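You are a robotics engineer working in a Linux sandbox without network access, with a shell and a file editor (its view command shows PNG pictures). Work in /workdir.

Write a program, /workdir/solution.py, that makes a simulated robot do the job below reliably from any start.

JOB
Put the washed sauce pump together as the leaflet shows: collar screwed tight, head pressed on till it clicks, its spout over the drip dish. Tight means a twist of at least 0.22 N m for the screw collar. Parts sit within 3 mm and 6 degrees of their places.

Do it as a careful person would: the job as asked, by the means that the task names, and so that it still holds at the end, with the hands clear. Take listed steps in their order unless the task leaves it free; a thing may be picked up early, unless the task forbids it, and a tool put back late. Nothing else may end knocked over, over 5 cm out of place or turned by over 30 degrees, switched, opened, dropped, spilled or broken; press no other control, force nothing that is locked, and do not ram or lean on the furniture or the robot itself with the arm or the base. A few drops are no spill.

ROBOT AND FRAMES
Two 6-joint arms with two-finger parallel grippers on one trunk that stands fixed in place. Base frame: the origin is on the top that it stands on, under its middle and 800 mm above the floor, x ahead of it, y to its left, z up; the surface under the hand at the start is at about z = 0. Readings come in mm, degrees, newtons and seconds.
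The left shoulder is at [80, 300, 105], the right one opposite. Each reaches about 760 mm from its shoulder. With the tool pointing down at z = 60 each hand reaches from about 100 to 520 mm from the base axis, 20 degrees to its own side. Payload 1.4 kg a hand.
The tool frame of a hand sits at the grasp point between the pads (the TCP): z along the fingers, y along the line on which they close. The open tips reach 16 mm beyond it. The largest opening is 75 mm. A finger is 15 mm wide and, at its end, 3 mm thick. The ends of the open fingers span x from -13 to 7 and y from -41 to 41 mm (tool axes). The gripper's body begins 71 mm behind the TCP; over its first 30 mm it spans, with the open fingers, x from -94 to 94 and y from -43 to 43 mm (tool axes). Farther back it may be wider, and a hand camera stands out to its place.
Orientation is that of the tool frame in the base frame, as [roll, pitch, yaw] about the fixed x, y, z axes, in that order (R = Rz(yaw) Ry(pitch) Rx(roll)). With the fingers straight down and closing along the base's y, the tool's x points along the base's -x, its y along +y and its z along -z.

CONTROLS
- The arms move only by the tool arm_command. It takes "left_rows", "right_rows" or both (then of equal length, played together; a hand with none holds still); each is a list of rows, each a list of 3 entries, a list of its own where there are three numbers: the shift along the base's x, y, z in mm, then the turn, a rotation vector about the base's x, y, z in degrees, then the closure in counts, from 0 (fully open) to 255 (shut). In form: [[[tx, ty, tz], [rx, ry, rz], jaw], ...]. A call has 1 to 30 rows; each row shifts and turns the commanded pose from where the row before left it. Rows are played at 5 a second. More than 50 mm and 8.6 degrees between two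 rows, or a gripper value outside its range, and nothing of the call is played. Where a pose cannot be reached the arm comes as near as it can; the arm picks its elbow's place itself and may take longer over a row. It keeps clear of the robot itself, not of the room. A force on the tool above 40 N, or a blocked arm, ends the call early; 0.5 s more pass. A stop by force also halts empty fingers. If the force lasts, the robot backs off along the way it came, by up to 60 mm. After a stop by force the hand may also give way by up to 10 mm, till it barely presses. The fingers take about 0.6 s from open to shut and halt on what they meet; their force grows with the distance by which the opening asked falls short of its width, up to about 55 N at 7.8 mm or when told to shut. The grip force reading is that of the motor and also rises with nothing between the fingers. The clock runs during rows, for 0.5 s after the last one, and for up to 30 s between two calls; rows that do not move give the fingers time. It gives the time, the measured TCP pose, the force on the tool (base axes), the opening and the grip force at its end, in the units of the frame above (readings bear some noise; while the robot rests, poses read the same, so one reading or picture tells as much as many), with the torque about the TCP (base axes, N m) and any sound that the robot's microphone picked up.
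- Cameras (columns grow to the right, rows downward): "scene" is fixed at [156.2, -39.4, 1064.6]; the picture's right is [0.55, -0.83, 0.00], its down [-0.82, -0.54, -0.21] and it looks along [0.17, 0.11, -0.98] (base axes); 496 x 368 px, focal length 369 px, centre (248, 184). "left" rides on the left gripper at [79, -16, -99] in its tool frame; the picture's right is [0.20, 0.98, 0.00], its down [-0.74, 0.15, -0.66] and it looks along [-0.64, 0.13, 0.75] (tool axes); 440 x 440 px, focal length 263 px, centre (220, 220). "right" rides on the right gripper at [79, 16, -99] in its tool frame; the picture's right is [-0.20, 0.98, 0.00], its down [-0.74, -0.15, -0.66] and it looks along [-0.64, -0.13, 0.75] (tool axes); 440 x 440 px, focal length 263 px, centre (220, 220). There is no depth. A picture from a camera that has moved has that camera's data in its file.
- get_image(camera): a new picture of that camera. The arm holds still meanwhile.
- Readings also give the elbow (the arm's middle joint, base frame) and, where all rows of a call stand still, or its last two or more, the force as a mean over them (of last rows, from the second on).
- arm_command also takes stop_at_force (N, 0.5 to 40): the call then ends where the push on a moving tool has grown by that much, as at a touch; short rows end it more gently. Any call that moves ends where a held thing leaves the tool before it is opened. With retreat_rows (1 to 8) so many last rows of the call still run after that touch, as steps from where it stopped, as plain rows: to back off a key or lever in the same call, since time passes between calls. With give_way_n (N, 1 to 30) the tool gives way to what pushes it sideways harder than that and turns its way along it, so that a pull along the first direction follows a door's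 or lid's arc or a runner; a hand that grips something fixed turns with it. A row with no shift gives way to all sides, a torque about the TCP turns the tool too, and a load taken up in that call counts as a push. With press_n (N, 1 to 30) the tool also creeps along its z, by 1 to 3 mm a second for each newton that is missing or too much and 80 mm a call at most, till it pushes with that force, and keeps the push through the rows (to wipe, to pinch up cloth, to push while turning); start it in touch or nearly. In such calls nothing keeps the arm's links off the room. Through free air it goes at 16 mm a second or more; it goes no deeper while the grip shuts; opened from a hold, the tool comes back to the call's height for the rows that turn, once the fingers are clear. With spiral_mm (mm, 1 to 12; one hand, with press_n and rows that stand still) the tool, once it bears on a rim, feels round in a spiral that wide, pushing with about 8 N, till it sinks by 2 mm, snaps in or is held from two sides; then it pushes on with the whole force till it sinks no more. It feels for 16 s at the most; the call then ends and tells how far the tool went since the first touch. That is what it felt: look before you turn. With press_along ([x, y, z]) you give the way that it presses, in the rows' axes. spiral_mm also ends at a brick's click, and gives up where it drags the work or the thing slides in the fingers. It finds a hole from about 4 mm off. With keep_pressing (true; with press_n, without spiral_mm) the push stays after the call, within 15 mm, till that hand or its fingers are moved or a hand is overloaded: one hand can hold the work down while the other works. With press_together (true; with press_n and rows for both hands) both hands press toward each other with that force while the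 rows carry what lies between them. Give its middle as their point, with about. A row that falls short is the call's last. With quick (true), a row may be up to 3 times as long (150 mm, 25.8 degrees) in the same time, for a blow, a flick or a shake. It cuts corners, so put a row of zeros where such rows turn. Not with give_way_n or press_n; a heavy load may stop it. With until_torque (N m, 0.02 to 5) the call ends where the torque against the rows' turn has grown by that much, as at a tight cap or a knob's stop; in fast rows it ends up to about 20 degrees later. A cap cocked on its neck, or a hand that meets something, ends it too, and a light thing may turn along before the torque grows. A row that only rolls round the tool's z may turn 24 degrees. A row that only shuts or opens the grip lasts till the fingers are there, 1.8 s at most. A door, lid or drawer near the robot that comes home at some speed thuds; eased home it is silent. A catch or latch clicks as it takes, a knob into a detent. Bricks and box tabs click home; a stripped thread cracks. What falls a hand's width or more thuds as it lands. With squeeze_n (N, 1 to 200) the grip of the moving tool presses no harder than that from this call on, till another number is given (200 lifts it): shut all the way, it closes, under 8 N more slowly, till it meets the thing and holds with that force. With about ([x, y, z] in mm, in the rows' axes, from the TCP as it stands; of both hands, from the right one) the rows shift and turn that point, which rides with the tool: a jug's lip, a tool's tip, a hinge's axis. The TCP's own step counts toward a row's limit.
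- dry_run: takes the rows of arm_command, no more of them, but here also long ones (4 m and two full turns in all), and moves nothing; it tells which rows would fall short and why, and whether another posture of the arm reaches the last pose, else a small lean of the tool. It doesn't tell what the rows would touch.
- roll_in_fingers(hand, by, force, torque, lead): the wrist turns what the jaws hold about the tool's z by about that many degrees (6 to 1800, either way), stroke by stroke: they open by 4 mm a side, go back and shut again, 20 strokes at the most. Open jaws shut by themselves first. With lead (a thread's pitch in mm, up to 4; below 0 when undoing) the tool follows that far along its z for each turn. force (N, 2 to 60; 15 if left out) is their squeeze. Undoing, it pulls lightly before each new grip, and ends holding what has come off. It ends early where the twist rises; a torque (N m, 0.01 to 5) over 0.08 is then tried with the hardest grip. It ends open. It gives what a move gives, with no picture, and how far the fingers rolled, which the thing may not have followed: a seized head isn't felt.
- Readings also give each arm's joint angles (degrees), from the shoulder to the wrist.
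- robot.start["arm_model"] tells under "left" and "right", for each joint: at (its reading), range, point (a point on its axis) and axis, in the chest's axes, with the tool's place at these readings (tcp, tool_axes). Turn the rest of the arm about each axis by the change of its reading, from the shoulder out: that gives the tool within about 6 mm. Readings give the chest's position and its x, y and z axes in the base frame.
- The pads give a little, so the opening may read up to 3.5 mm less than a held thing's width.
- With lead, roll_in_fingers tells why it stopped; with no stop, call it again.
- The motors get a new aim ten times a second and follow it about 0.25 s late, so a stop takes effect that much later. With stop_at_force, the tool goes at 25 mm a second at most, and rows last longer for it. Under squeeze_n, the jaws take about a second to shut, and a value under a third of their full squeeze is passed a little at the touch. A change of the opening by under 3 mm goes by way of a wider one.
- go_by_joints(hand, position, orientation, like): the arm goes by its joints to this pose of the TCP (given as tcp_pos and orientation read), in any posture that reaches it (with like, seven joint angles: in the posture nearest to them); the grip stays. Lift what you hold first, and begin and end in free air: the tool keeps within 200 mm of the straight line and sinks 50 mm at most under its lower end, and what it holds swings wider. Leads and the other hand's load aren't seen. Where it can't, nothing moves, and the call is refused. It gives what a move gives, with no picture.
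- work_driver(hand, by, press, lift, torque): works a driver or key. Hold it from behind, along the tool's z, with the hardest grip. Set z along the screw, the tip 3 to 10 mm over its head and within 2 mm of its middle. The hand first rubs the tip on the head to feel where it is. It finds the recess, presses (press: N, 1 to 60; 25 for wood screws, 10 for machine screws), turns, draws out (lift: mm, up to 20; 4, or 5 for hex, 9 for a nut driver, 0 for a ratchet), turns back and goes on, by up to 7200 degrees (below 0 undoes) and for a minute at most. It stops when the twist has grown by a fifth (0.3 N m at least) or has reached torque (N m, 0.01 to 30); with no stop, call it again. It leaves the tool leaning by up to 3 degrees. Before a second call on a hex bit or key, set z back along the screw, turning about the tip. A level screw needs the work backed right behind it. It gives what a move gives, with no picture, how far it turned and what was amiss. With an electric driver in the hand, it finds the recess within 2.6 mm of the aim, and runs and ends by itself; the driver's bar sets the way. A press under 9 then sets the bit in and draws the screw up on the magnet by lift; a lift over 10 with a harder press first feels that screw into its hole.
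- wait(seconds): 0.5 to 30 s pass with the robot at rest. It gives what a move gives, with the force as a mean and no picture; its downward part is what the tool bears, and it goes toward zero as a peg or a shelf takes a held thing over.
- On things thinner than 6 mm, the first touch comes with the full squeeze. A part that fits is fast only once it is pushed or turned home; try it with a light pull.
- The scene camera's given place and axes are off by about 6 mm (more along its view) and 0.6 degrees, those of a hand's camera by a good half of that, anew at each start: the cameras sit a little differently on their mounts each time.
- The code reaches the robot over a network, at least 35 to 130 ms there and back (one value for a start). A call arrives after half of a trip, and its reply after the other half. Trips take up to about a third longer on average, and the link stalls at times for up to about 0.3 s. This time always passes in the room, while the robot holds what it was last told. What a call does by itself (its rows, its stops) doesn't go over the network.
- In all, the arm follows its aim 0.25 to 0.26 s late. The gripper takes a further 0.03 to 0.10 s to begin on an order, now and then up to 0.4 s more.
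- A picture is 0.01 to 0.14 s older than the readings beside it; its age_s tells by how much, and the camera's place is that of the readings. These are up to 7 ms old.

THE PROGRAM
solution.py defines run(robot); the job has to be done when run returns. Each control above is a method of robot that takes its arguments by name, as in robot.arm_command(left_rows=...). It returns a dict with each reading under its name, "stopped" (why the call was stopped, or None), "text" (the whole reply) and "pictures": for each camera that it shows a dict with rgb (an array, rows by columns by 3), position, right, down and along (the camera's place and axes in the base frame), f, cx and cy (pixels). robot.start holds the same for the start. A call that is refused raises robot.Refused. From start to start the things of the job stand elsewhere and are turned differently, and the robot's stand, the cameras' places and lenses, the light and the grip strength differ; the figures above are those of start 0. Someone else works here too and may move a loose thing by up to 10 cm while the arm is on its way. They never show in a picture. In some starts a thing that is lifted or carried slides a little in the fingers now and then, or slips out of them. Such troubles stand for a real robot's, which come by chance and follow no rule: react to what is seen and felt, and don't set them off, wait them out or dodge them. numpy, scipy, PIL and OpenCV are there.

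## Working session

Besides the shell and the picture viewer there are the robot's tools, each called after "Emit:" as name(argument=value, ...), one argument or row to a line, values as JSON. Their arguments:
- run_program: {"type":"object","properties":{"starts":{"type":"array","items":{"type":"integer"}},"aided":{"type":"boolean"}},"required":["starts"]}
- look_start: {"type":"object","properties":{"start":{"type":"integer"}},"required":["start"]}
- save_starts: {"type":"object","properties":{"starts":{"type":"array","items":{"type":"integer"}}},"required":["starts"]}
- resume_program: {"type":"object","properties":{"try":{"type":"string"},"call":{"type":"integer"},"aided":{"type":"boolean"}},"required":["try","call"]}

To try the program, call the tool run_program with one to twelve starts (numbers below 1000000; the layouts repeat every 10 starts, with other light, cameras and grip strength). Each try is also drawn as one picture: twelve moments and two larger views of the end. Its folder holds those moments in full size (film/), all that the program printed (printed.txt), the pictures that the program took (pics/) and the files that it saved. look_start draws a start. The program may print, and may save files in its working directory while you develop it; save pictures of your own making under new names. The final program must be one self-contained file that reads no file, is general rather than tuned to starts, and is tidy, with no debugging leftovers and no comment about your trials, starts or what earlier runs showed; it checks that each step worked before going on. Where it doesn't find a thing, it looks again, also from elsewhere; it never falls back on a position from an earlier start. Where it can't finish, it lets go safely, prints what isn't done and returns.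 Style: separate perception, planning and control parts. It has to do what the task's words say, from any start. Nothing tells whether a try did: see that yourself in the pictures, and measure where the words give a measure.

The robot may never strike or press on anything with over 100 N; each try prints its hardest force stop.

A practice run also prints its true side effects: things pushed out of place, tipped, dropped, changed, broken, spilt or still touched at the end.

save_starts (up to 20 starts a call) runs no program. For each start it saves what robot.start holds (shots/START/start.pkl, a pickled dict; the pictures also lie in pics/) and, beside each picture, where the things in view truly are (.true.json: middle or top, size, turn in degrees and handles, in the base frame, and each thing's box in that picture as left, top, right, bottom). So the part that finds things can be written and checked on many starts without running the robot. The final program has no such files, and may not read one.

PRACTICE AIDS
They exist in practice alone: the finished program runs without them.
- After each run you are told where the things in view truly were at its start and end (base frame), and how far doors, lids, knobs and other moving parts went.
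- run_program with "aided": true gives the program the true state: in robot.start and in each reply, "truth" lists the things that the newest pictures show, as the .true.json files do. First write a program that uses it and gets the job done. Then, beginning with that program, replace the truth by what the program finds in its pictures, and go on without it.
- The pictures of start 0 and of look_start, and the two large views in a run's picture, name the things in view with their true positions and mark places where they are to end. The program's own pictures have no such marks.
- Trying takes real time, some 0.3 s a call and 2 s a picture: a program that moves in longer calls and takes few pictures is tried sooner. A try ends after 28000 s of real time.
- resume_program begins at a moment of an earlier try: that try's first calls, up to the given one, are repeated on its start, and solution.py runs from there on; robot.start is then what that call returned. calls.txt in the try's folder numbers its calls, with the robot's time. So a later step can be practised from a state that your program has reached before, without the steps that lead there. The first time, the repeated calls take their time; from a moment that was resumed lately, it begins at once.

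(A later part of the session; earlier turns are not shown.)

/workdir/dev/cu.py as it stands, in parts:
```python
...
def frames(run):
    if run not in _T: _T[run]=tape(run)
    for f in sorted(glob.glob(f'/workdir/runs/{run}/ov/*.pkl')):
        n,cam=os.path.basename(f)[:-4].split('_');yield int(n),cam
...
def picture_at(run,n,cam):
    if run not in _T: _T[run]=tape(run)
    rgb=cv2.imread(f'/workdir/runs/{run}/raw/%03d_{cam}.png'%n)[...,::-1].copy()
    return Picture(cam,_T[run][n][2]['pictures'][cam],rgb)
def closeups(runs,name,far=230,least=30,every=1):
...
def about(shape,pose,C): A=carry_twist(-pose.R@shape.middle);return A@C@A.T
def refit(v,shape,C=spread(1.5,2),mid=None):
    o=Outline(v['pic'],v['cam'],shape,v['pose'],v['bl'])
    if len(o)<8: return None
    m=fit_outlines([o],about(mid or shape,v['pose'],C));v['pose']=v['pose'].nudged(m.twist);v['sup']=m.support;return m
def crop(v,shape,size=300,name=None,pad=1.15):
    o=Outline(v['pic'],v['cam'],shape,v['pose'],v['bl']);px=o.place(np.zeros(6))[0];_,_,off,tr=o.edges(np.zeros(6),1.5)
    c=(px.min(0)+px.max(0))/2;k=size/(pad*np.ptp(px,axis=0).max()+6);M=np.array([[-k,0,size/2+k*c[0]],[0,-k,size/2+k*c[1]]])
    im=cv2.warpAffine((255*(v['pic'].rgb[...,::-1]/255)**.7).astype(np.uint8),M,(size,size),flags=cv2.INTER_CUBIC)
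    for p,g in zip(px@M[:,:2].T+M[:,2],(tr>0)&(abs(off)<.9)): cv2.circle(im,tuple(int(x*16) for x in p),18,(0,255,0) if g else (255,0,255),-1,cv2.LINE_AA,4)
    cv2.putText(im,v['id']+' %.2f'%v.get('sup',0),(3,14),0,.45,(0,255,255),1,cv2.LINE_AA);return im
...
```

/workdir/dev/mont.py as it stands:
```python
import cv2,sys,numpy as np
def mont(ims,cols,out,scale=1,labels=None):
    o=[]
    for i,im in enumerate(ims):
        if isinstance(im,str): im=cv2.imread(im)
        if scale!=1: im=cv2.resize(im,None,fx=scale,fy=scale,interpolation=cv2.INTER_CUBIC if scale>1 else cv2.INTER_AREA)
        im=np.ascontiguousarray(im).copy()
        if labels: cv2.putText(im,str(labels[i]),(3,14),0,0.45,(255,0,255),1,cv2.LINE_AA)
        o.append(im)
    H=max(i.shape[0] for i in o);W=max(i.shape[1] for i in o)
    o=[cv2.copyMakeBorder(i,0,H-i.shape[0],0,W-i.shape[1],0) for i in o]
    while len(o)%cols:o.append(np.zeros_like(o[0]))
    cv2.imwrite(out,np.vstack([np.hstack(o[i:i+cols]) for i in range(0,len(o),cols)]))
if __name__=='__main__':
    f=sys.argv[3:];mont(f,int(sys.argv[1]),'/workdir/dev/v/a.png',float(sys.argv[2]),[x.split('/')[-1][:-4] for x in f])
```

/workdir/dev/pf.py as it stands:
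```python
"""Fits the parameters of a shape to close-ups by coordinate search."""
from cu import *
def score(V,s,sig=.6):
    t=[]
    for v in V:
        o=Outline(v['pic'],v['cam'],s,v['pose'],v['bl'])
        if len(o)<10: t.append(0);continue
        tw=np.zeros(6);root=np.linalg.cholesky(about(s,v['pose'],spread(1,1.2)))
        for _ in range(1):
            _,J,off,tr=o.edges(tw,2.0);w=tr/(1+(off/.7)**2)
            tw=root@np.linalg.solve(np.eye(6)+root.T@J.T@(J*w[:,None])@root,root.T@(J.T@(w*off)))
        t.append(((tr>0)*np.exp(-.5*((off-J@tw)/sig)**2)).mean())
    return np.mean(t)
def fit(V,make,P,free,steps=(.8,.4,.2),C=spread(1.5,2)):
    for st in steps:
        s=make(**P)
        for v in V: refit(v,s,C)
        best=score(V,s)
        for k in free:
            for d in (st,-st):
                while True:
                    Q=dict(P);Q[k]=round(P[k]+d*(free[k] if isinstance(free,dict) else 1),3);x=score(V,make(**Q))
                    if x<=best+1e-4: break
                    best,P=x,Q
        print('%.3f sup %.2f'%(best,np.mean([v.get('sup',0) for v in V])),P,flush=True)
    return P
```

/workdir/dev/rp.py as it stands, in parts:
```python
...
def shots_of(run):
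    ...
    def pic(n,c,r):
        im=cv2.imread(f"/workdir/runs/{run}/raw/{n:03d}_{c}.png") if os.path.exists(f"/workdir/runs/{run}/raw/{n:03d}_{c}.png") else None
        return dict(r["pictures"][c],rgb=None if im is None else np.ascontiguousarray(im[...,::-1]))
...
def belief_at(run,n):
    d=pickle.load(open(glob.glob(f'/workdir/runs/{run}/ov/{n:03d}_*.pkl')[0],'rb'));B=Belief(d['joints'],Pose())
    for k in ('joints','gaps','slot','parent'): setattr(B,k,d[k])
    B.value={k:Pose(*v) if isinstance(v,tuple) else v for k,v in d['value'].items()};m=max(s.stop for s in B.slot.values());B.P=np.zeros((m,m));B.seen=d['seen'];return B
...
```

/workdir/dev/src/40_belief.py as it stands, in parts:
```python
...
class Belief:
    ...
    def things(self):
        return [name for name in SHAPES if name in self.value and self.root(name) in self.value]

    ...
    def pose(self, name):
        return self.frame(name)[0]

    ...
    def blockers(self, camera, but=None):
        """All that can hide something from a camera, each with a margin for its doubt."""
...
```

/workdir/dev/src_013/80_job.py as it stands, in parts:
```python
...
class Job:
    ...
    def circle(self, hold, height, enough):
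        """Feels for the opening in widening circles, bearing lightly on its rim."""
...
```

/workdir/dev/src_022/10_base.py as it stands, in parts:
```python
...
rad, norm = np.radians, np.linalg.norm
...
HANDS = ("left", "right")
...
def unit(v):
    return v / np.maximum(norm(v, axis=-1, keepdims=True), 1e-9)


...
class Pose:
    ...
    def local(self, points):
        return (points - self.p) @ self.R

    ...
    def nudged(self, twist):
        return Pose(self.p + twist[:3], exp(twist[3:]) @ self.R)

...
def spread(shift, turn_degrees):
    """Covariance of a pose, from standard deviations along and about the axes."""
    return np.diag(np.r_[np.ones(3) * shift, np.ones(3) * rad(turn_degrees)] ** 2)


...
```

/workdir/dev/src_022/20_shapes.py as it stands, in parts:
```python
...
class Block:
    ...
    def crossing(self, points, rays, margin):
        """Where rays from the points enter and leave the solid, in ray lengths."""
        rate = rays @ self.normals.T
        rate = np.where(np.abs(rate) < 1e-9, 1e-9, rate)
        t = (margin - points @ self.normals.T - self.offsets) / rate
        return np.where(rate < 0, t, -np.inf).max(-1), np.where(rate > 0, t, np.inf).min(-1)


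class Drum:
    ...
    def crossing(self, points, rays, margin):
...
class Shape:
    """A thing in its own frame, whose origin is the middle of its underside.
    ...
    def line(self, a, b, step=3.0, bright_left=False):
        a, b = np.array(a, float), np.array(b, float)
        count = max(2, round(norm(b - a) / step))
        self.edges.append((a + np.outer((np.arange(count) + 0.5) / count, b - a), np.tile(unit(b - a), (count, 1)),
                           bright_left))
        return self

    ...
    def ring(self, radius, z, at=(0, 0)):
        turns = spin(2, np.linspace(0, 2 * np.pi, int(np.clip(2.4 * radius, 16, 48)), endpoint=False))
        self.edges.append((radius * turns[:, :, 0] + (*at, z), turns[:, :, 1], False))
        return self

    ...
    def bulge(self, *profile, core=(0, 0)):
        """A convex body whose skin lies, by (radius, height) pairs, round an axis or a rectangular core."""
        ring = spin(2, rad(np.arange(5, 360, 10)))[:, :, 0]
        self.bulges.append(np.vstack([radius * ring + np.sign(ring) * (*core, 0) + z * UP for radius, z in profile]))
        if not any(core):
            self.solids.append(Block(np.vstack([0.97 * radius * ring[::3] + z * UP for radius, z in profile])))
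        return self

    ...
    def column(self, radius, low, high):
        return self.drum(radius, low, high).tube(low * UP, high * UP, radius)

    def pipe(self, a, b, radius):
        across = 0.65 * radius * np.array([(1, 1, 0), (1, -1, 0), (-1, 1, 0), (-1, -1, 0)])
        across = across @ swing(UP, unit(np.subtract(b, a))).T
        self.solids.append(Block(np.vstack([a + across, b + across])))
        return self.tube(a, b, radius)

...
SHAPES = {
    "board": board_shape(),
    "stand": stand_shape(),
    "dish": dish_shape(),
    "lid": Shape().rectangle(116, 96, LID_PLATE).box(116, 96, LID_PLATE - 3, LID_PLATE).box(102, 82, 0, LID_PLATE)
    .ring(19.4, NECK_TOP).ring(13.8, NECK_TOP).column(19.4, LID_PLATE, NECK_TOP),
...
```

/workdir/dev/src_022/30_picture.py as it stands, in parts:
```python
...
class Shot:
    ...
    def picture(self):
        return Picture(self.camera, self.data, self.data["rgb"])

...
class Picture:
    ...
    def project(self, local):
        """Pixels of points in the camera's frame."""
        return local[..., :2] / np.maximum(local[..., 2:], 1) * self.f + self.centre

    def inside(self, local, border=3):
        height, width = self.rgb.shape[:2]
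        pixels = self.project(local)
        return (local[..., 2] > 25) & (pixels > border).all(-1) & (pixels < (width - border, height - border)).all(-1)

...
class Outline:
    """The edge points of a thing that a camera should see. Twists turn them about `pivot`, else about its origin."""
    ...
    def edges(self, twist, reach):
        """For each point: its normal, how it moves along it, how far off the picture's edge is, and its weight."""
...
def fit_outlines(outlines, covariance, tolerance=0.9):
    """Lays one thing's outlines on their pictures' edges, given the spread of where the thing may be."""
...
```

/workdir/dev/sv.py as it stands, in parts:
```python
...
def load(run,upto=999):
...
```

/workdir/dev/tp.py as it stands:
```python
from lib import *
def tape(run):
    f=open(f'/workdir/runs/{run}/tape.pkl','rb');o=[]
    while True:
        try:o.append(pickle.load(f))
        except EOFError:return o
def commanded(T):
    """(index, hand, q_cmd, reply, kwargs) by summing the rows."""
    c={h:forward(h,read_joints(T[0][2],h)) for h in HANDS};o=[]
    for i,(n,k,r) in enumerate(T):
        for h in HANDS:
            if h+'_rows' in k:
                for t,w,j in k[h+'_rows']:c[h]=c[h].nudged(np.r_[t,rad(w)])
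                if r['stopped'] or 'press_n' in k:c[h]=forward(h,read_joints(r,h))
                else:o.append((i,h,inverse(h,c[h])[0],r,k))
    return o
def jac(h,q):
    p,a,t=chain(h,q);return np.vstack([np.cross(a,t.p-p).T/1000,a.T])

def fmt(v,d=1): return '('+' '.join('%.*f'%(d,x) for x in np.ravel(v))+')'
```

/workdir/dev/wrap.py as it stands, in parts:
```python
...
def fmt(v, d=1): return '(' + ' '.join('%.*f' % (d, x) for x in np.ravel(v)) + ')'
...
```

```bash
cd /workdir/dev; cat > q3.py <<'E'
from cu import *
import pickle
V=closeups(['027_start%d'%s for s in range(80,90)]+['022_start%d'%s for s in (60,63,64,65)],'head',260,40,2)
print(len(V));s=SHAPES['head']
for v in V: refit(v,s,spread(2,3));refit(v,s,spread(1,1))
V=[v for v in V if v.get('sup',0)>.55];print(len(V),np.mean([v['sup'] for v in V]))
names=['ring','neckL','neckR','p1L','p1R','p2L','p2R','bulge'];H={}
for v in V:
    o=Outline(v['pic'],v['cam'],s,v['pose'],v['bl']);_,_,off,tr=o.edges(np.zeros(6),1.5);g=(tr>0)&(abs(off)<.9)
    loc=v['pose'].local(o.points+o.pivot);eye=v['pose'].local(v['cam'].p)
    e,l=s.solids[1].crossing(loc,loc-eye,-.5);over=(l>np.maximum(e,0))&(o.edge==7)
    for k,gg,ov,p in zip(o.edge,g,over,loc):
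        H.setdefault(names[k]+('-over' if ov else '')+('%d'%(-p[1]//15) if k in(3,4) else ''),[]).append(gg)
for k in sorted(H): print(k,'%.1f %.2f'%(len(H[k])/len(V),np.mean(H[k])))
from mont import mont
mont([crop(v,s,320) for v in V[::max(1,len(V)//20)][:20]],5,'/workdir/dev/v/a.png',1)
E
time python3 q3.py
```

```text
160
157 0.7438035956839372
bulge 25.0 0.80
bulge-over 8.8 0.51
neckL 2.8 0.70
neckR 2.8 0.79
p1L1 4.2 0.72
p1L2 5.2 0.81
p1L3 5.0 0.80
p1L4 1.6 0.68
p1R1 4.0 0.73
p1R2 5.2 0.78
p1R3 5.1 0.75
p1R4 1.7 0.71
p2L 4.5 0.58
p2R 4.5 0.62
ring 15.3 0.81
real	0m15.344s
user	0m13.945s
sys	0m0.839s
```

View /workdir/dev/v/a.png

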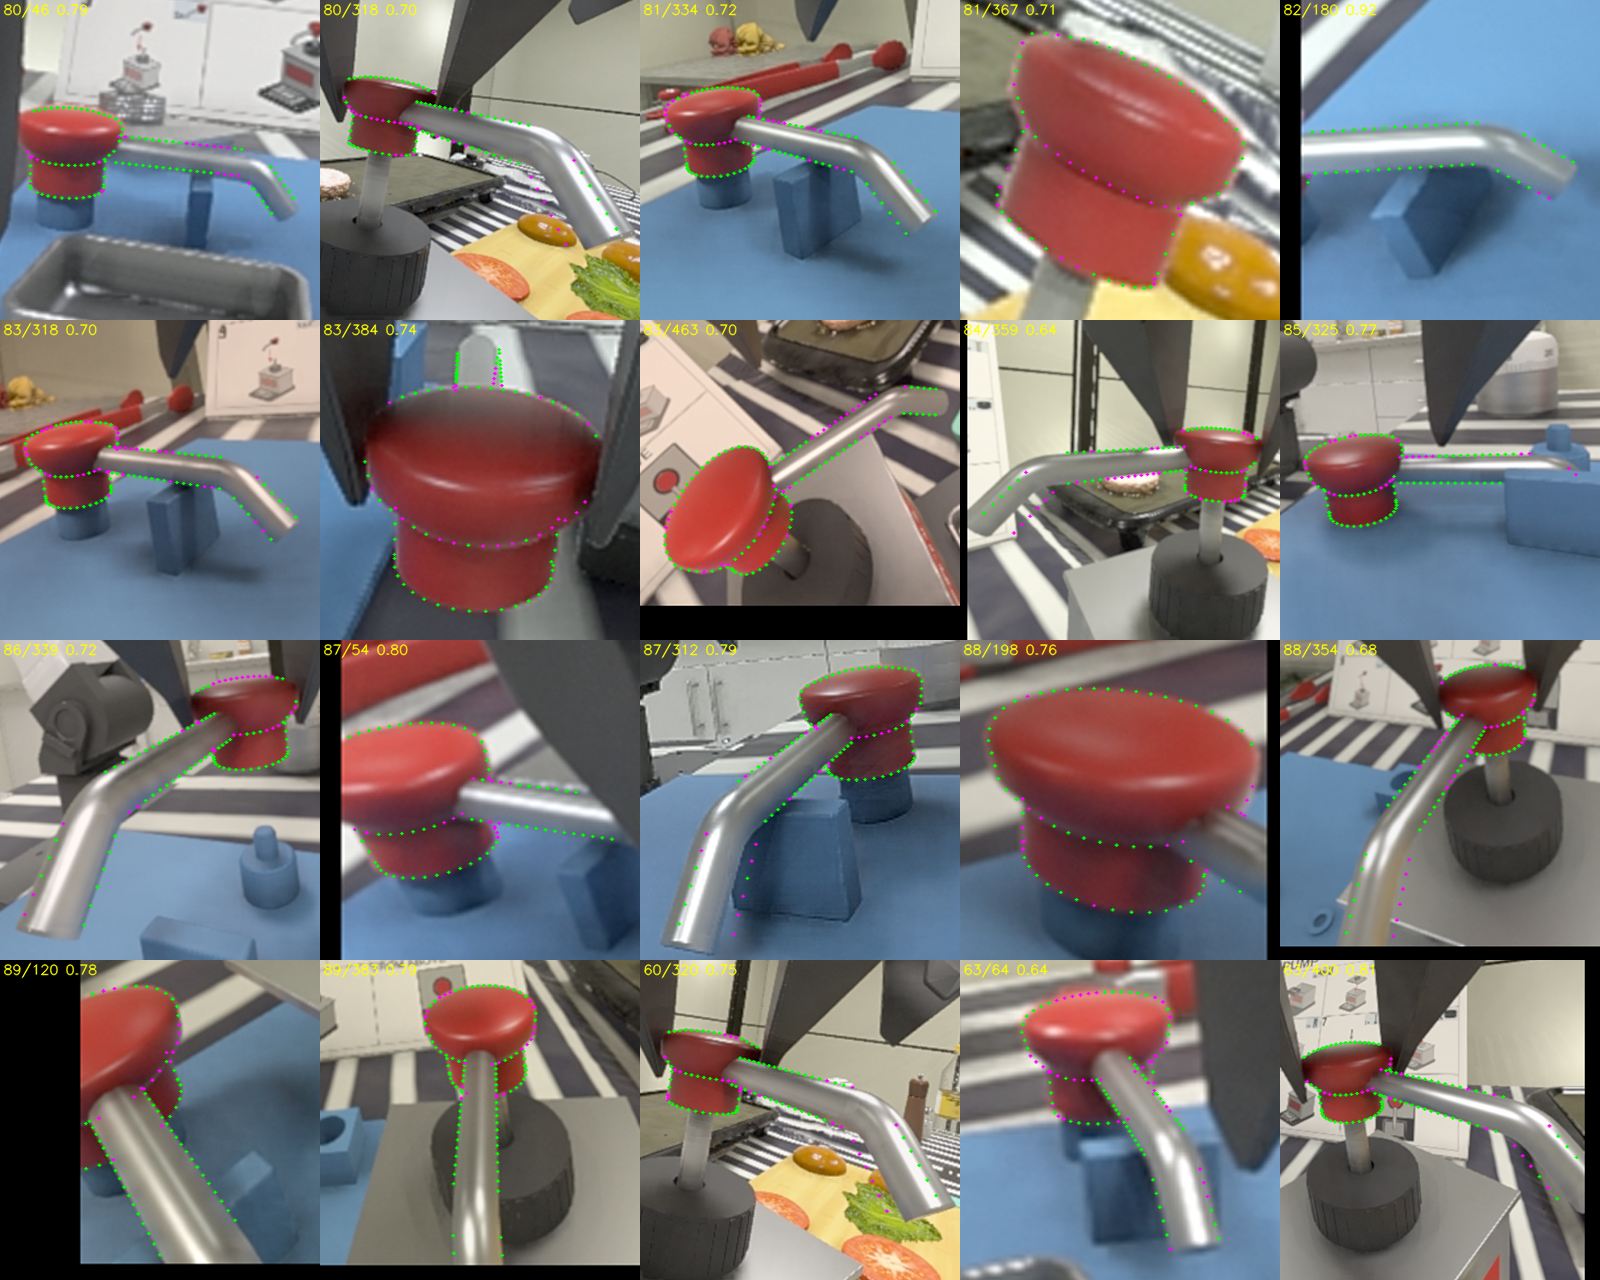

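```bash
cd /workdir/dev; python3 - <<'E'
import json,glob
for f in sorted(glob.glob('/workdir/shots/*/pics/*scene.true.json'))[:10]:
    d=json.load(open(f));d=d if isinstance(d,list) else d.get('things',d)
    for x in d:
        if x['name']=='pump head': print(x)
E
cat h2.py | head -30
```

```text
{'name': 'pump head', 'centre': [370.0, 205.0, 80.0], 'size': [39.0, 106.0, 33.0], 'yaw': 0.0, 'tilt': 1, 'foot_top_z': [63.0, 97.0], 'box': [197, 131, 231, 158]}
{'name': 'pump head', 'centre': [270.0, 257.0, 80.0], 'size': [39.0, 106.0, 33.0], 'yaw': 1.0, 'tilt': 1, 'foot_top_z': [63.0, 97.0], 'box': [224, 110, 250, 152]}
{'name': 'pump head', 'centre': [370.0, 205.0, 80.0], 'size': [39.0, 106.0, 33.0], 'yaw': 0.0, 'tilt': 1, 'foot_top_z': [63.0, 97.0], 'box': [232, 114, 257, 155]}
{'name': 'pump head', 'centre': [270.0, 257.0, 80.0], 'size': [39.0, 106.0, 33.0], 'yaw': 1.0, 'tilt': 1, 'foot_top_z': [63.0, 97.0], 'box': [222, 124, 250, 164]}
{'name': 'pump head', 'centre': [320.0, 205.0, 80.0], 'size': [39.0, 106.0, 33.0], 'yaw': 0.0, 'tilt': 1, 'foot_top_z': [63.0, 97.0], 'box': [230, 123, 260, 168]}
{'name': 'pump head', 'centre': [329.0, 222.0, 80.0], 'size': [39.0, 106.0, 33.0], 'yaw': -6.0, 'tilt': 1, 'foot_top_z': [63.0, 97.0], 'box': [180, 148, 219, 181]}
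{'name': 'pump head', 'centre': [312.0, 297.0, 62.0], 'size': [39.0, 106.0, 33.0], 'yaw': -78.0, 'tilt': 4, 'foot_top_z': [42.0, 82.0], 'box': [194, 91, 231, 124]}
{'name': 'pump head', 'centre': [283.0, 149.0, 68.0], 'size': [39.0, 106.0, 33.0], 'yaw': 100.0, 'tilt': 3, 'foot_top_z': [48.0, 88.0], 'box': [183, 176, 202, 222]}
{'name': 'pump head', 'centre': [270.0, 155.0, 80.0], 'size': [39.0, 106.0, 33.0], 'yaw': 0.0, 'tilt': 1, 'foot_top_z': [63.0, 97.0], 'box': [233, 133, 262, 180]}
{'name': 'pump head', 'centre': [318.0, 151.0, 80.0], 'size': [39.0, 106.0, 33.0], 'yaw': 0.0, 'tilt': 1, 'foot_top_z': [63.0, 97.0], 'box': [226, 131, 258, 174]}
from pf import *
def head(z0,rn,z1,r2,z2,z3,r4,z4,r5,z5,rs,zs,yb,ye,ze):
    s=Shape().bulge((rn,z1),(r2,z2),(19.5,z3),(r4,z4),(r5,z5),(3,33)).column(rn,z0,z1).ring(rn,z0)
    return s.pipe((0,-17,zs),(0,yb+3,zs),rs).pipe((0,yb-2.5,zs-2.7),(0,ye,ze),rs)
P=dict(z0=4,rn=13.6,z1=16.5,r2=18,z2=21.5,z3=27.5,r4=18,z4=30,r5=11,z5=32.3,rs=5,zs=21,yb=-67,ye=-81.5,ze=5)
V=closeups(R010,'head',210,45)
V=[v for v in V if not(v['id'][:2]=='23' and int(v['id'][3:])>400)];s=head(**P)
for v in V:
    for _ in range(2): refit(v,s,spread(2.5,3))
P=fit(V,head,P,list(P),(.8,.4,.4,.2));s=head(**P)
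for v in V: refit(v,s)
print(' '.join('%s:%.2f'%(v['id'],v['sup']) for v in V))
mont([crop(v,s,310) for v in V[::2][:15]],5,'v/a.png')
```

```bash
cd /workdir/dev; cat > h3.py <<'E'
from pf import *
from mont import mont
def head(z0,rn,z1,r2,z2,z3,r4,z4,r5,z5,rs,zs,zb,yb,yc,zc,ye,ze):
    s=Shape().bulge((rn,z1),(r2,z2),(19.5,z3),(r4,z4),(r5,z5),(3,33)).column(rn,z0,z1).ring(rn,z0)
    return s.pipe((0,-17,zs),(0,yb,zb),rs).pipe((0,yc,zc),(0,ye,ze),rs)
P=dict(z0=4.6,rn=13.8,z1=16.9,r2=18.2,z2=21.5,z3=27.9,r4=18.6,z4=30,r5=11,z5=32.3,rs=4.85,zs=21,zb=21,yb=-64.6,yc=-70.1,zc=18.3,ye=-81.9,ze=5.4)
if len(sys.argv)>1: P.update(eval(sys.argv[1]))
V=closeups(['027_start%d'%s for s in range(80,90)]+['022_start%d'%s for s in (60,63,64,65)],'head',200,85,2);s=head(**P)
for v in V:
    for _ in range(2): refit(v,s,spread(2,3))
V=[v for v in V if v['sup']>.55];print(len(V),np.mean([v['sup'] for v in V]))
P=fit(V,head,P,[k for k in P if k not in('yb',)],(.6,.4,.4,.2,.2));s=head(**P)
for v in V: refit(v,s)
print(np.mean([v['sup'] for v in V]))
mont([crop(v,s,400) for v in V[::len(V)//12][:12]],4,'v/a.png')
E
(python3 h3.py "dict(yc=-71.6,ye=-83.4,rs=4.6)" > /tmp/h3b.txt &) ; time python3 h3.py; cat /tmp/h3b.txt
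```

```text
92 0.748681377903024
0.647 sup 0.75 {'z0': 4.6, 'rn': 13.8, 'z1': 16.9, 'r2': 18.2, 'z2': 21.5, 'z3': 28.5, 'r4': 18.6, 'z4': 30, 'r5': 11.6, 'z5': 32.3, 'rs': 4.85, 'zs': 21, 'zb': 21, 'yb': -64.6, 'yc': -70.1, 'zc': 18.3, 'ye': -81.9, 'ze': 5.4}
0.648 sup 0.75 {'z0': 4.6, 'rn': 13.8, 'z1': 16.9, 'r2': 18.2, 'z2': 21.5, 'z3': 28.1, 'r4': 18.6, 'z4': 30, 'r5': 11.6, 'z5': 32.3, 'rs': 4.85, 'zs': 21, 'zb': 21, 'yb': -64.6, 'yc': -70.1, 'zc': 18.3, 'ye': -81.9, 'ze': 5.4}
0.647 sup 0.75 {'z0': 4.6, 'rn': 13.8, 'z1': 16.9, 'r2': 18.2, 'z2': 21.5, 'z3': 28.1, 'r4': 18.6, 'z4': 30, 'r5': 11.6, 'z5': 32.3, 'rs': 4.85, 'zs': 21, 'zb': 21, 'yb': -64.6, 'yc': -70.1, 'zc': 18.3, 'ye': -81.9, 'ze': 5.4}
0.653 sup 0.75 {'z0': 4.6, 'rn': 13.8, 'z1': 16.9, 'r2': 18.4, 'z2': 21.7, 'z3': 28.1, 'r4': 18.6, 'z4': 30, 'r5': 11.6, 'z5': 32.3, 'rs': 4.85, 'zs': 21.2, 'zb': 20.8, 'yb': -64.6, 'yc': -70.1, 'zc': 18.3, 'ye': -81.9, 'ze': 5.4}
0.656 sup 0.76 {'z0': 4.6, 'rn': 13.8, 'z1': 16.9, 'r2': 18.4, 'z2': 21.7, 'z3': 28.1, 'r4': 18.6, 'z4': 30, 'r5': 11.8, 'z5': 32.3, 'rs': 4.85, 'zs': 21.2, 'zb': 20.8, 'yb': -64.6, 'yc': -70.3, 'zc': 18.1, 'ye': -82.1, 'ze': 5.4}
0.7589340728055138
92 0.7426232495367353
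0.638 sup 0.74 {'z0': 4.6, 'rn': 13.8, 'z1': 16.9, 'r2': 18.2, 'z2': 21.5, 'z3': 27.9, 'r4': 18.6, 'z4': 30, 'r5': 11.6, 'z5': 32.3, 'rs': 4.6, 'zs': 21, 'zb': 21, 'yb': -64.6, 'yc': -71.6, 'zc': 18.3, 'ye': -83.4, 'ze': 5.4}
0.642 sup 0.74 {'z0': 4.6, 'rn': 13.8, 'z1': 16.9, 'r2': 18.2, 'z2': 21.5, 'z3': 28.3, 'r4': 18.6, 'z4': 30, 'r5': 11.6, 'z5': 32.3, 'rs': 4.6, 'zs': 21, 'zb': 21, 'yb': -64.6, 'yc': -71.6, 'zc': 18.3, 'ye': -83.4, 'ze': 5.4}
0.643 sup 0.74 {'z0': 4.6, 'rn': 13.8, 'z1': 16.9, 'r2': 18.2, 'z2': 21.5, 'z3': 28.3, 'r4': 18.6, 'z4': 30, 'r5': 11.6, 'z5': 32.3, 'rs': 4.6, 'zs': 21, 'zb': 21, 'yb': -64.6, 'yc': -71.6, 'zc': 18.3, 'ye': -83.4, 'ze': 5.4}
0.647 sup 0.74 {'z0': 4.6, 'rn': 13.8, 'z1': 16.9, 'r2': 18.2, 'z2': 21.5, 'z3': 28.3, 'r4': 18.4, 'z4': 30, 'r5': 12.0, 'z5': 32.3, 'rs': 4.6, 'zs': 21.2, 'zb': 20.8, 'yb': -64.6, 'yc': -71.6, 'zc': 18.3, 'ye': -83.4, 'ze': 5.4}
0.651 sup 0.75 {'z0': 4.6, 'rn': 13.8, 'z1': 16.9, 'r2': 18.4, 'z2': 21.7, 'z3': 28.3, 'r4': 18.4, 'z4': 30, 'r5': 12.0, 'z5': 32.3, 'rs': 4.6, 'zs': 21.2, 'zb': 20.8, 'yb': -64.6, 'yc': -71.8, 'zc': 18.3, 'ye': -83.4, 'ze': 5.4}
0.7536942029520408
real	1m14.827s
user	1m11.232s
sys	0m0.745s
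```

```bash
cd /workdir/dev; cat > q4.py <<'E'
from pf import *
from mont import mont
s=SHAPES['head'];O=[]
for run,n,cam in (('027_start80',318,'left'),('027_start84',359,'left'),('022_start60',320,None),('022_start63',400,None),('027_start87',312,None),('027_start81',334,None)):
    cam=cam or [c for k,c in frames(run) if k==n][0]
    B=belief_at(run,n,cam);v=dict(id=run[-2:]+'/%d'%n,pic=picture_at(run,n,cam),cam=B.pose(cam+' camera'),pose=B.pose('head'),bl=B.blockers(cam,'head'))
    refit(v,s,spread(1,1));O.append(crop(v,s,660,pad=1.25));print(v['id'],fmt(v['pose'].local(v['cam'].p)))
mont(O,3,'v/a.png')
E
python3 q4.py
```

```text
80/318 (-70.7 -109.7 28.6)
84/359 (95.4 -87.5 47.7)
60/320 (-70.8 -115.0 32.5)
63/400 (-75.4 -93.1 62.6)
87/312 (70.6 -155.9 65.4)
81/334 (-99.9 -143.7 71.1)
```

View /workdir/dev/v/a.png

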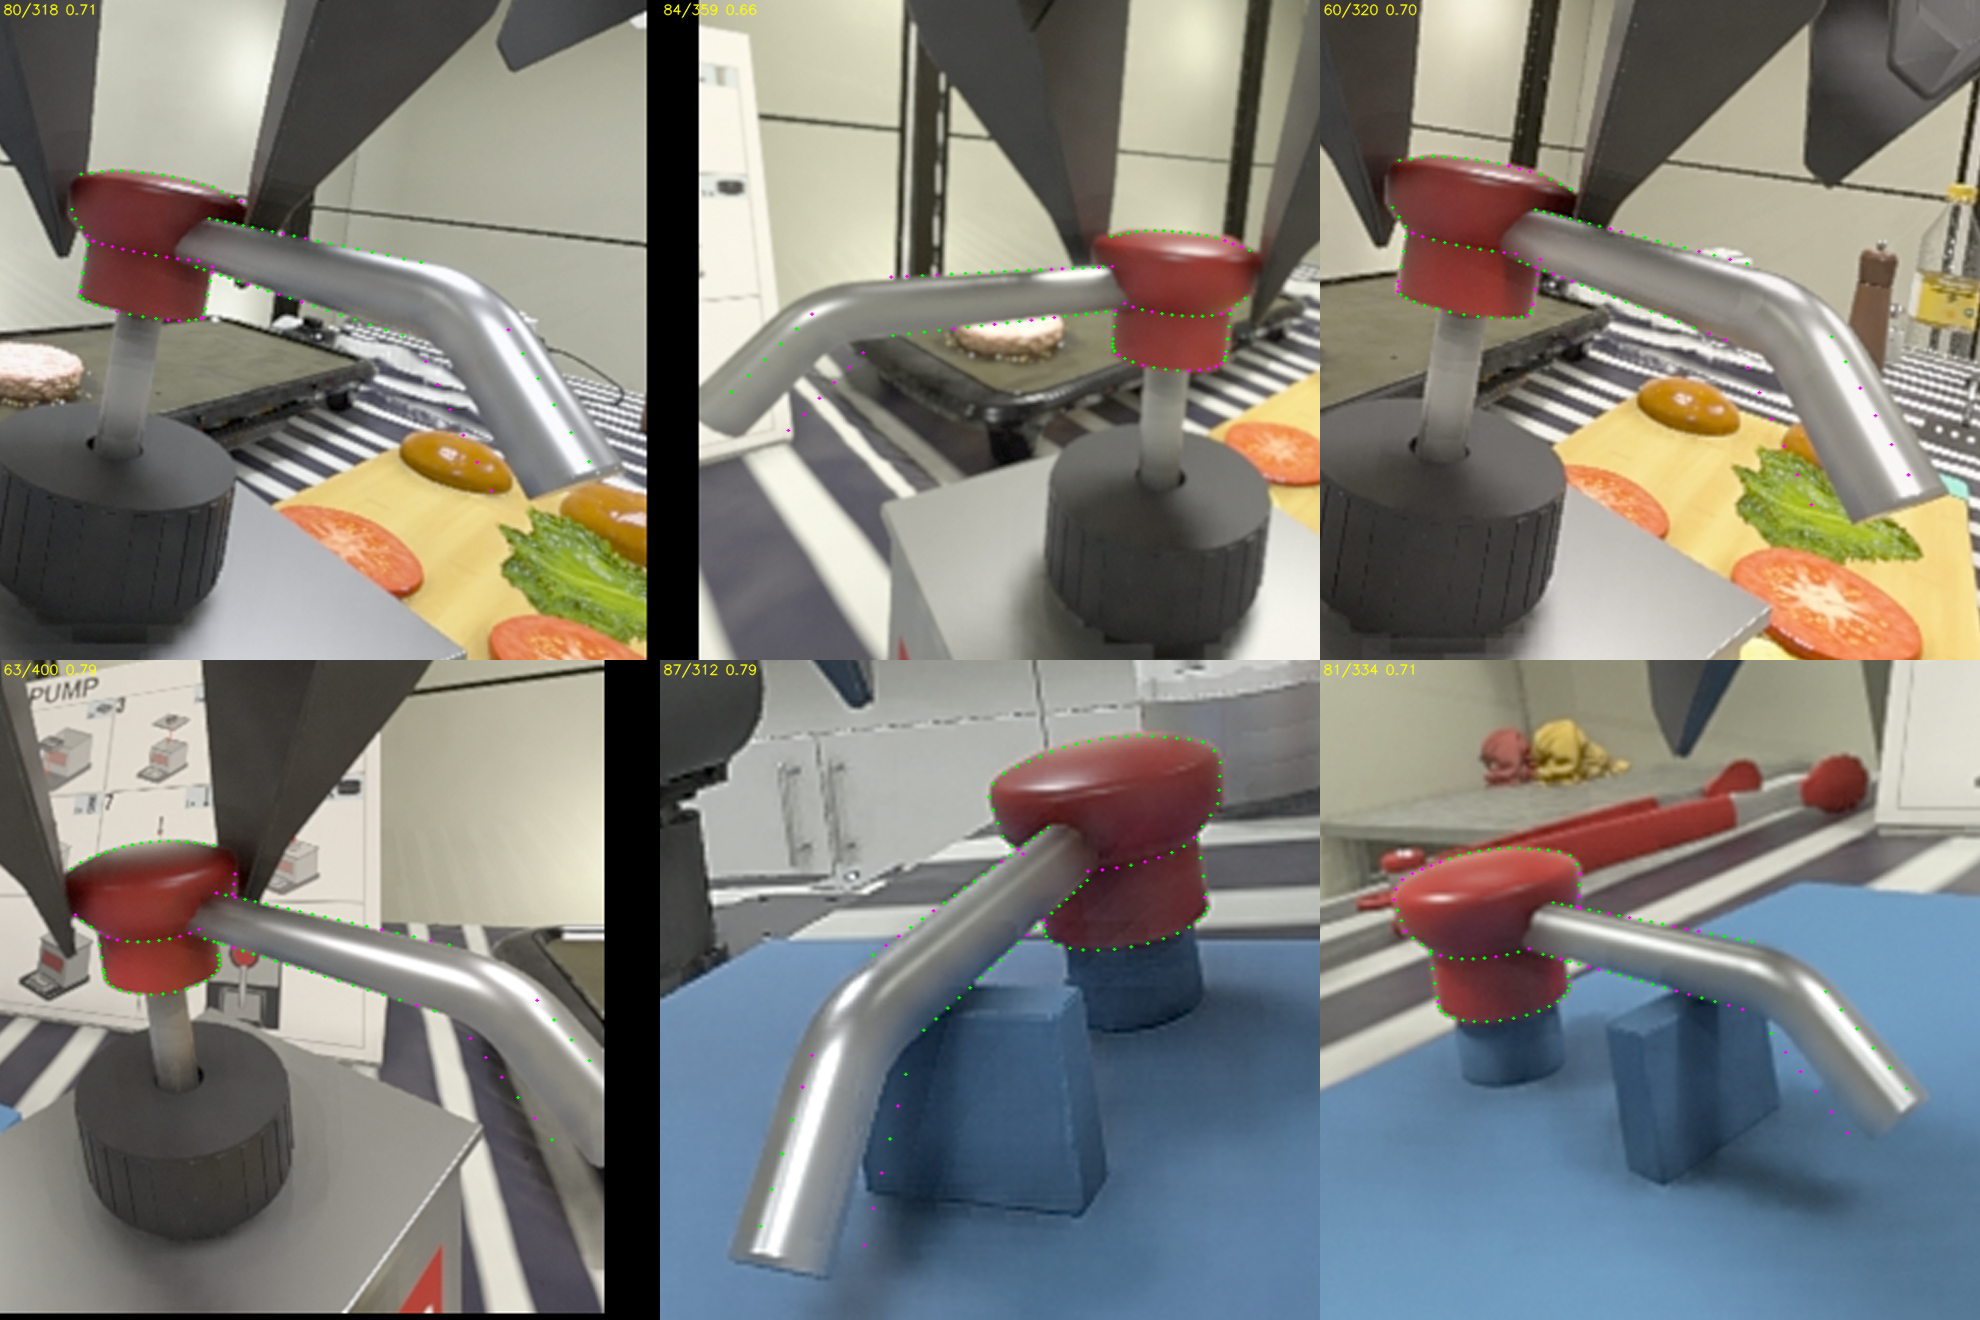

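```bash
cd /workdir/dev; cat > h4.py <<'E'
from rp import *
from mont import mont
# ortho-rectified views of the head's own plane (x=0) from side views, and of z=21 from above, using true yaw on the peg
O=[];Lb=[]
for run in ['027_start%d'%s for s in (80,81,82,83,86,87,88,89)]:
    S={s.n:s for s in shots_of(run)}
    for f in sorted(glob.glob(f'/workdir/runs/{run}/ov/*.pkl')):
        n=int(os.path.basename(f)[:3]);s=S.get(n)
        if s is None or s.camera=='scene': continue
        B=belief_at(run,n)
        if 'head' not in B.things() or not B.seen.get('head'): continue
        h=B.pose('head');cam=B.pose(s.camera+' camera');e=h.local(cam.p)-(0,-45,15);pic=s.picture()
        if norm(e)<260 and abs(unit(e)[0])>.86 and pic.inside(cam.local(h(np.array([(0,-90,0),(0,22,0),(0,0,35.)])))).all():
            y,z=np.meshgrid(np.arange(-95,25,.2),np.arange(40,-8,-.2));px=pic.project(cam.local(h(np.dstack([0*y,y,z]))))
            im=cv2.remap(np.ascontiguousarray(pic.rgb[...,::-1]),px.astype(np.float32),None,cv2.INTER_CUBIC)
            for p in ((0,21),(-64.6,21),(-70.1,18.3),(-81.9,5.4)): cv2.circle(im,(int((p[0]+95)*5),int((40-p[1])*5)),3,(0,255,0),-1)
            for k in range(-90,21,10): cv2.line(im,((k+95)*5,232),((k+95)*5,240),(0,255,255))
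            O.append(im);Lb.append(run[-2:]+' %d '%n+fmt(e,0))
print(len(O));k=max(1,len(O)//15);mont(O[::k][:15],3,'v/a.png',1,Lb[::k][:15])
E
python3 h4.py
```

```text
16
```

View /workdir/dev/v/a.png

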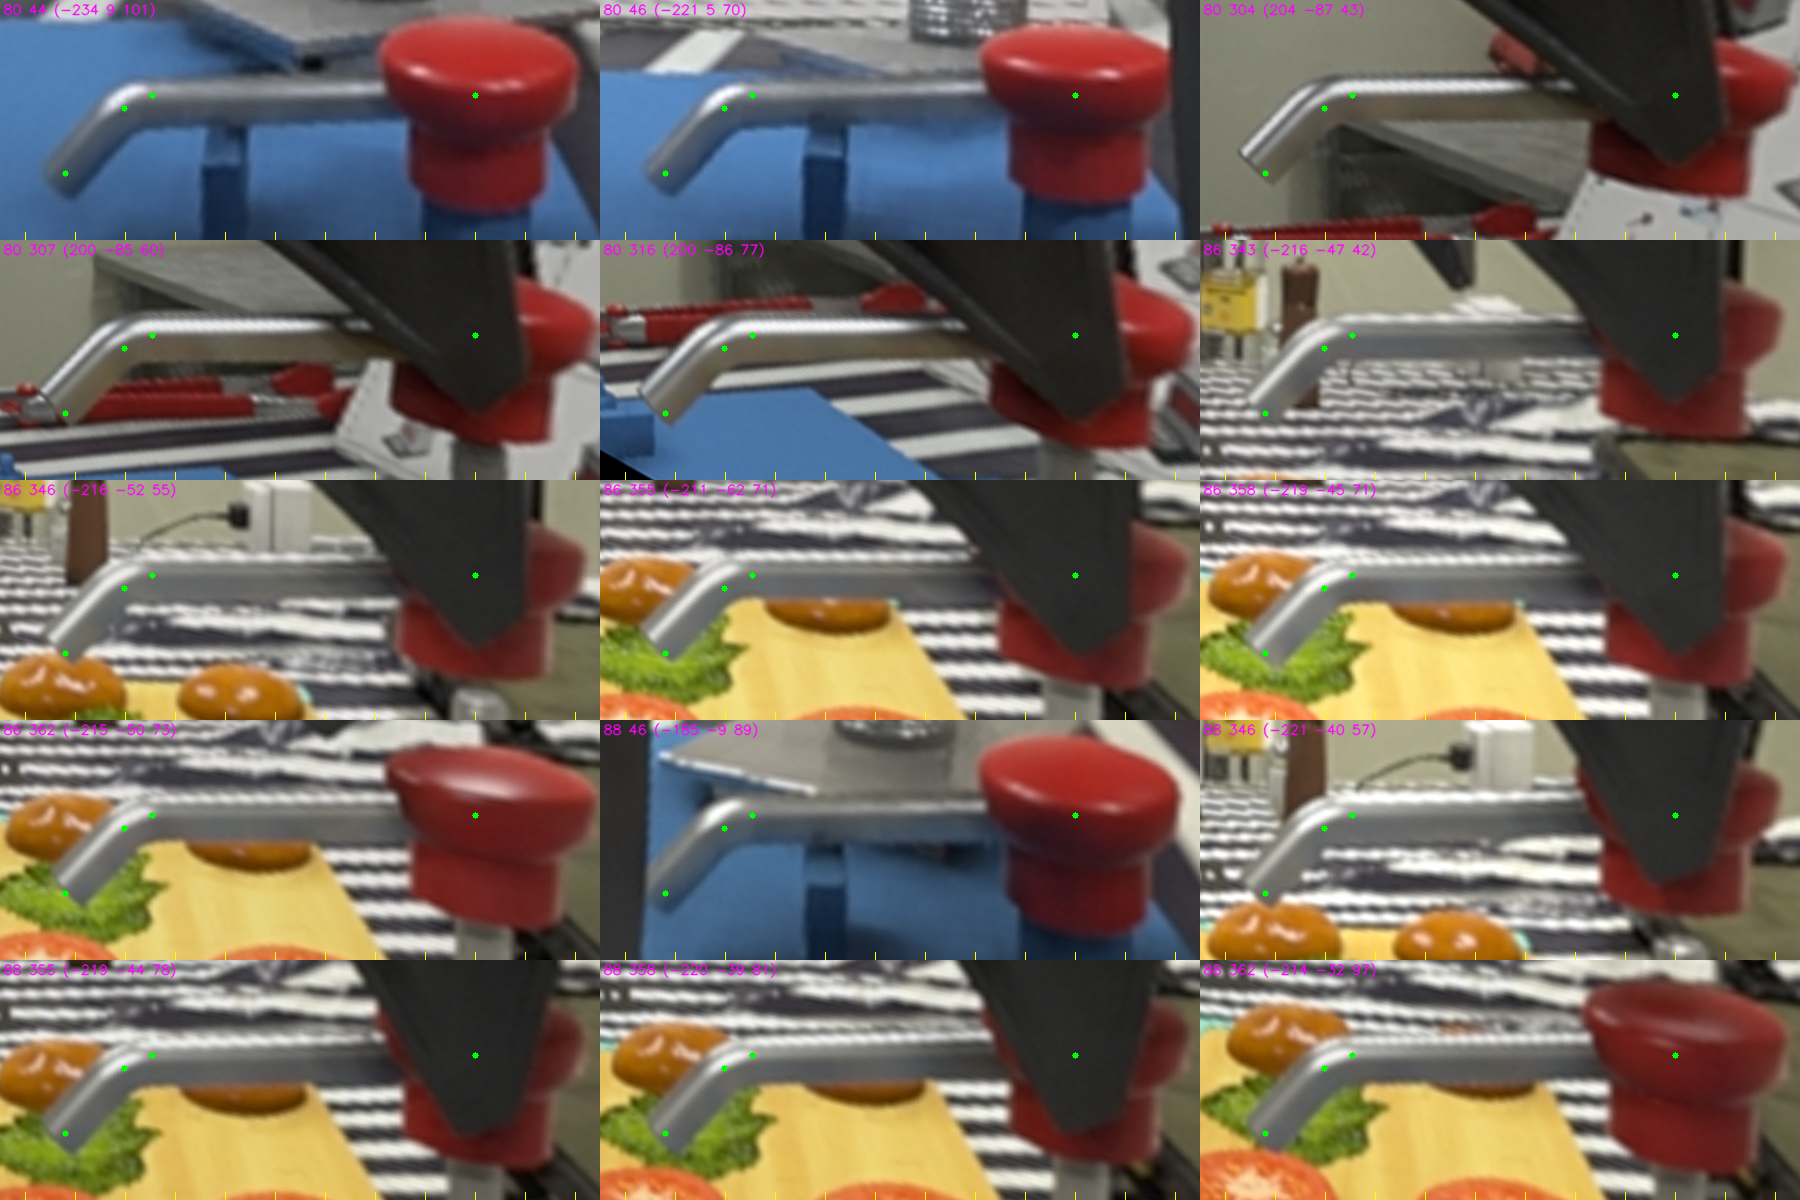

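```bash
cd /workdir/dev; cat > h5.py <<'E'
from pf import *
def head(z0,rn,z1,r2,z2,z3,r4,z4,r5,z5,rs,zs,zb,yb,yc,zc,ye,ze):
    s=Shape().bulge((rn,z1),(r2,z2),(19.5,z3),(r4,z4),(r5,z5),(3,33)).column(rn,z0,z1).ring(rn,z0)
    return s.pipe((0,-17,zs),(0,yb,zb),rs).pipe((0,yc,zc),(0,ye,ze),rs)
P=dict(z0=4.6,rn=13.8,z1=16.9,r2=18.2,z2=21.5,z3=27.9,r4=18.6,z4=30,r5=11,z5=32.3,rs=4.85,zs=21,zb=21,yb=-64.6,yc=-70.1,zc=18.3,ye=-81.9,ze=5.4)
pairs=[]
for run in ['027_start%d'%s for s in range(80,90)]+['022_start%d'%s for s in (60,63,64,65)]:
    F=dict(frames(run));k=0
    for n,c in F.items():
        if n+1 in F and F[n+1]!=c and 'scene' not in (c,F[n+1]):
            B=belief_at(run,n+1,F[n+1])
            if B.parent.get('head') in HANDS and k<4:
                k+=1;pairs.append((B.pose('head'),B.pose(B.parent['head']).R,[(picture_at(run,m,F[m]),B.pose(F[m]+' camera'),B.blockers(F[m],'head')) for m in (n,n+1)]))
print(len(pairs))
def ev(**k):
    s=head(**P|k);r=[]
    for pose,R,vs in pairs:
        for C in (spread(2,3),spread(1,1.5)):
            O=[Outline(p,c,s,pose,b) for p,c,b in vs];m=fit_outlines([o for o in O if len(o)],about(s,pose,C));pose=pose.nudged(m.twist)
        r.append(m.support)
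    print('%.3f'%np.mean(r),k,flush=True)
K=dict(r2=18.4,z2=21.7,z3=28.1,r5=11.8)
ev();ev(**K)
for d in (1,2,3):
    for rs in (4.85,4.6): ev(**K,rs=rs,yb=-64.6-d,yc=-70.1-d,ye=-81.9-d)
E
time python3 h5.py
```

```text
50
0.647 {}
0.643 {'r2': 18.4, 'z2': 21.7, 'z3': 28.1, 'r5': 11.8}
0.652 {'r2': 18.4, 'z2': 21.7, 'z3': 28.1, 'r5': 11.8, 'rs': 4.85, 'yb': -65.6, 'yc': -71.1, 'ye': -82.9}
0.655 {'r2': 18.4, 'z2': 21.7, 'z3': 28.1, 'r5': 11.8, 'rs': 4.6, 'yb': -65.6, 'yc': -71.1, 'ye': -82.9}
0.669 {'r2': 18.4, 'z2': 21.7, 'z3': 28.1, 'r5': 11.8, 'rs': 4.85, 'yb': -66.6, 'yc': -72.1, 'ye': -83.9}
0.661 {'r2': 18.4, 'z2': 21.7, 'z3': 28.1, 'r5': 11.8, 'rs': 4.6, 'yb': -66.6, 'yc': -72.1, 'ye': -83.9}
0.666 {'r2': 18.4, 'z2': 21.7, 'z3': 28.1, 'r5': 11.8, 'rs': 4.85, 'yb': -67.6, 'yc': -73.1, 'ye': -84.9}
0.666 {'r2': 18.4, 'z2': 21.7, 'z3': 28.1, 'r5': 11.8, 'rs': 4.6, 'yb': -67.6, 'yc': -73.1, 'ye': -84.9}
real	0m20.929s
user	0m20.367s
sys	0m0.426s
```

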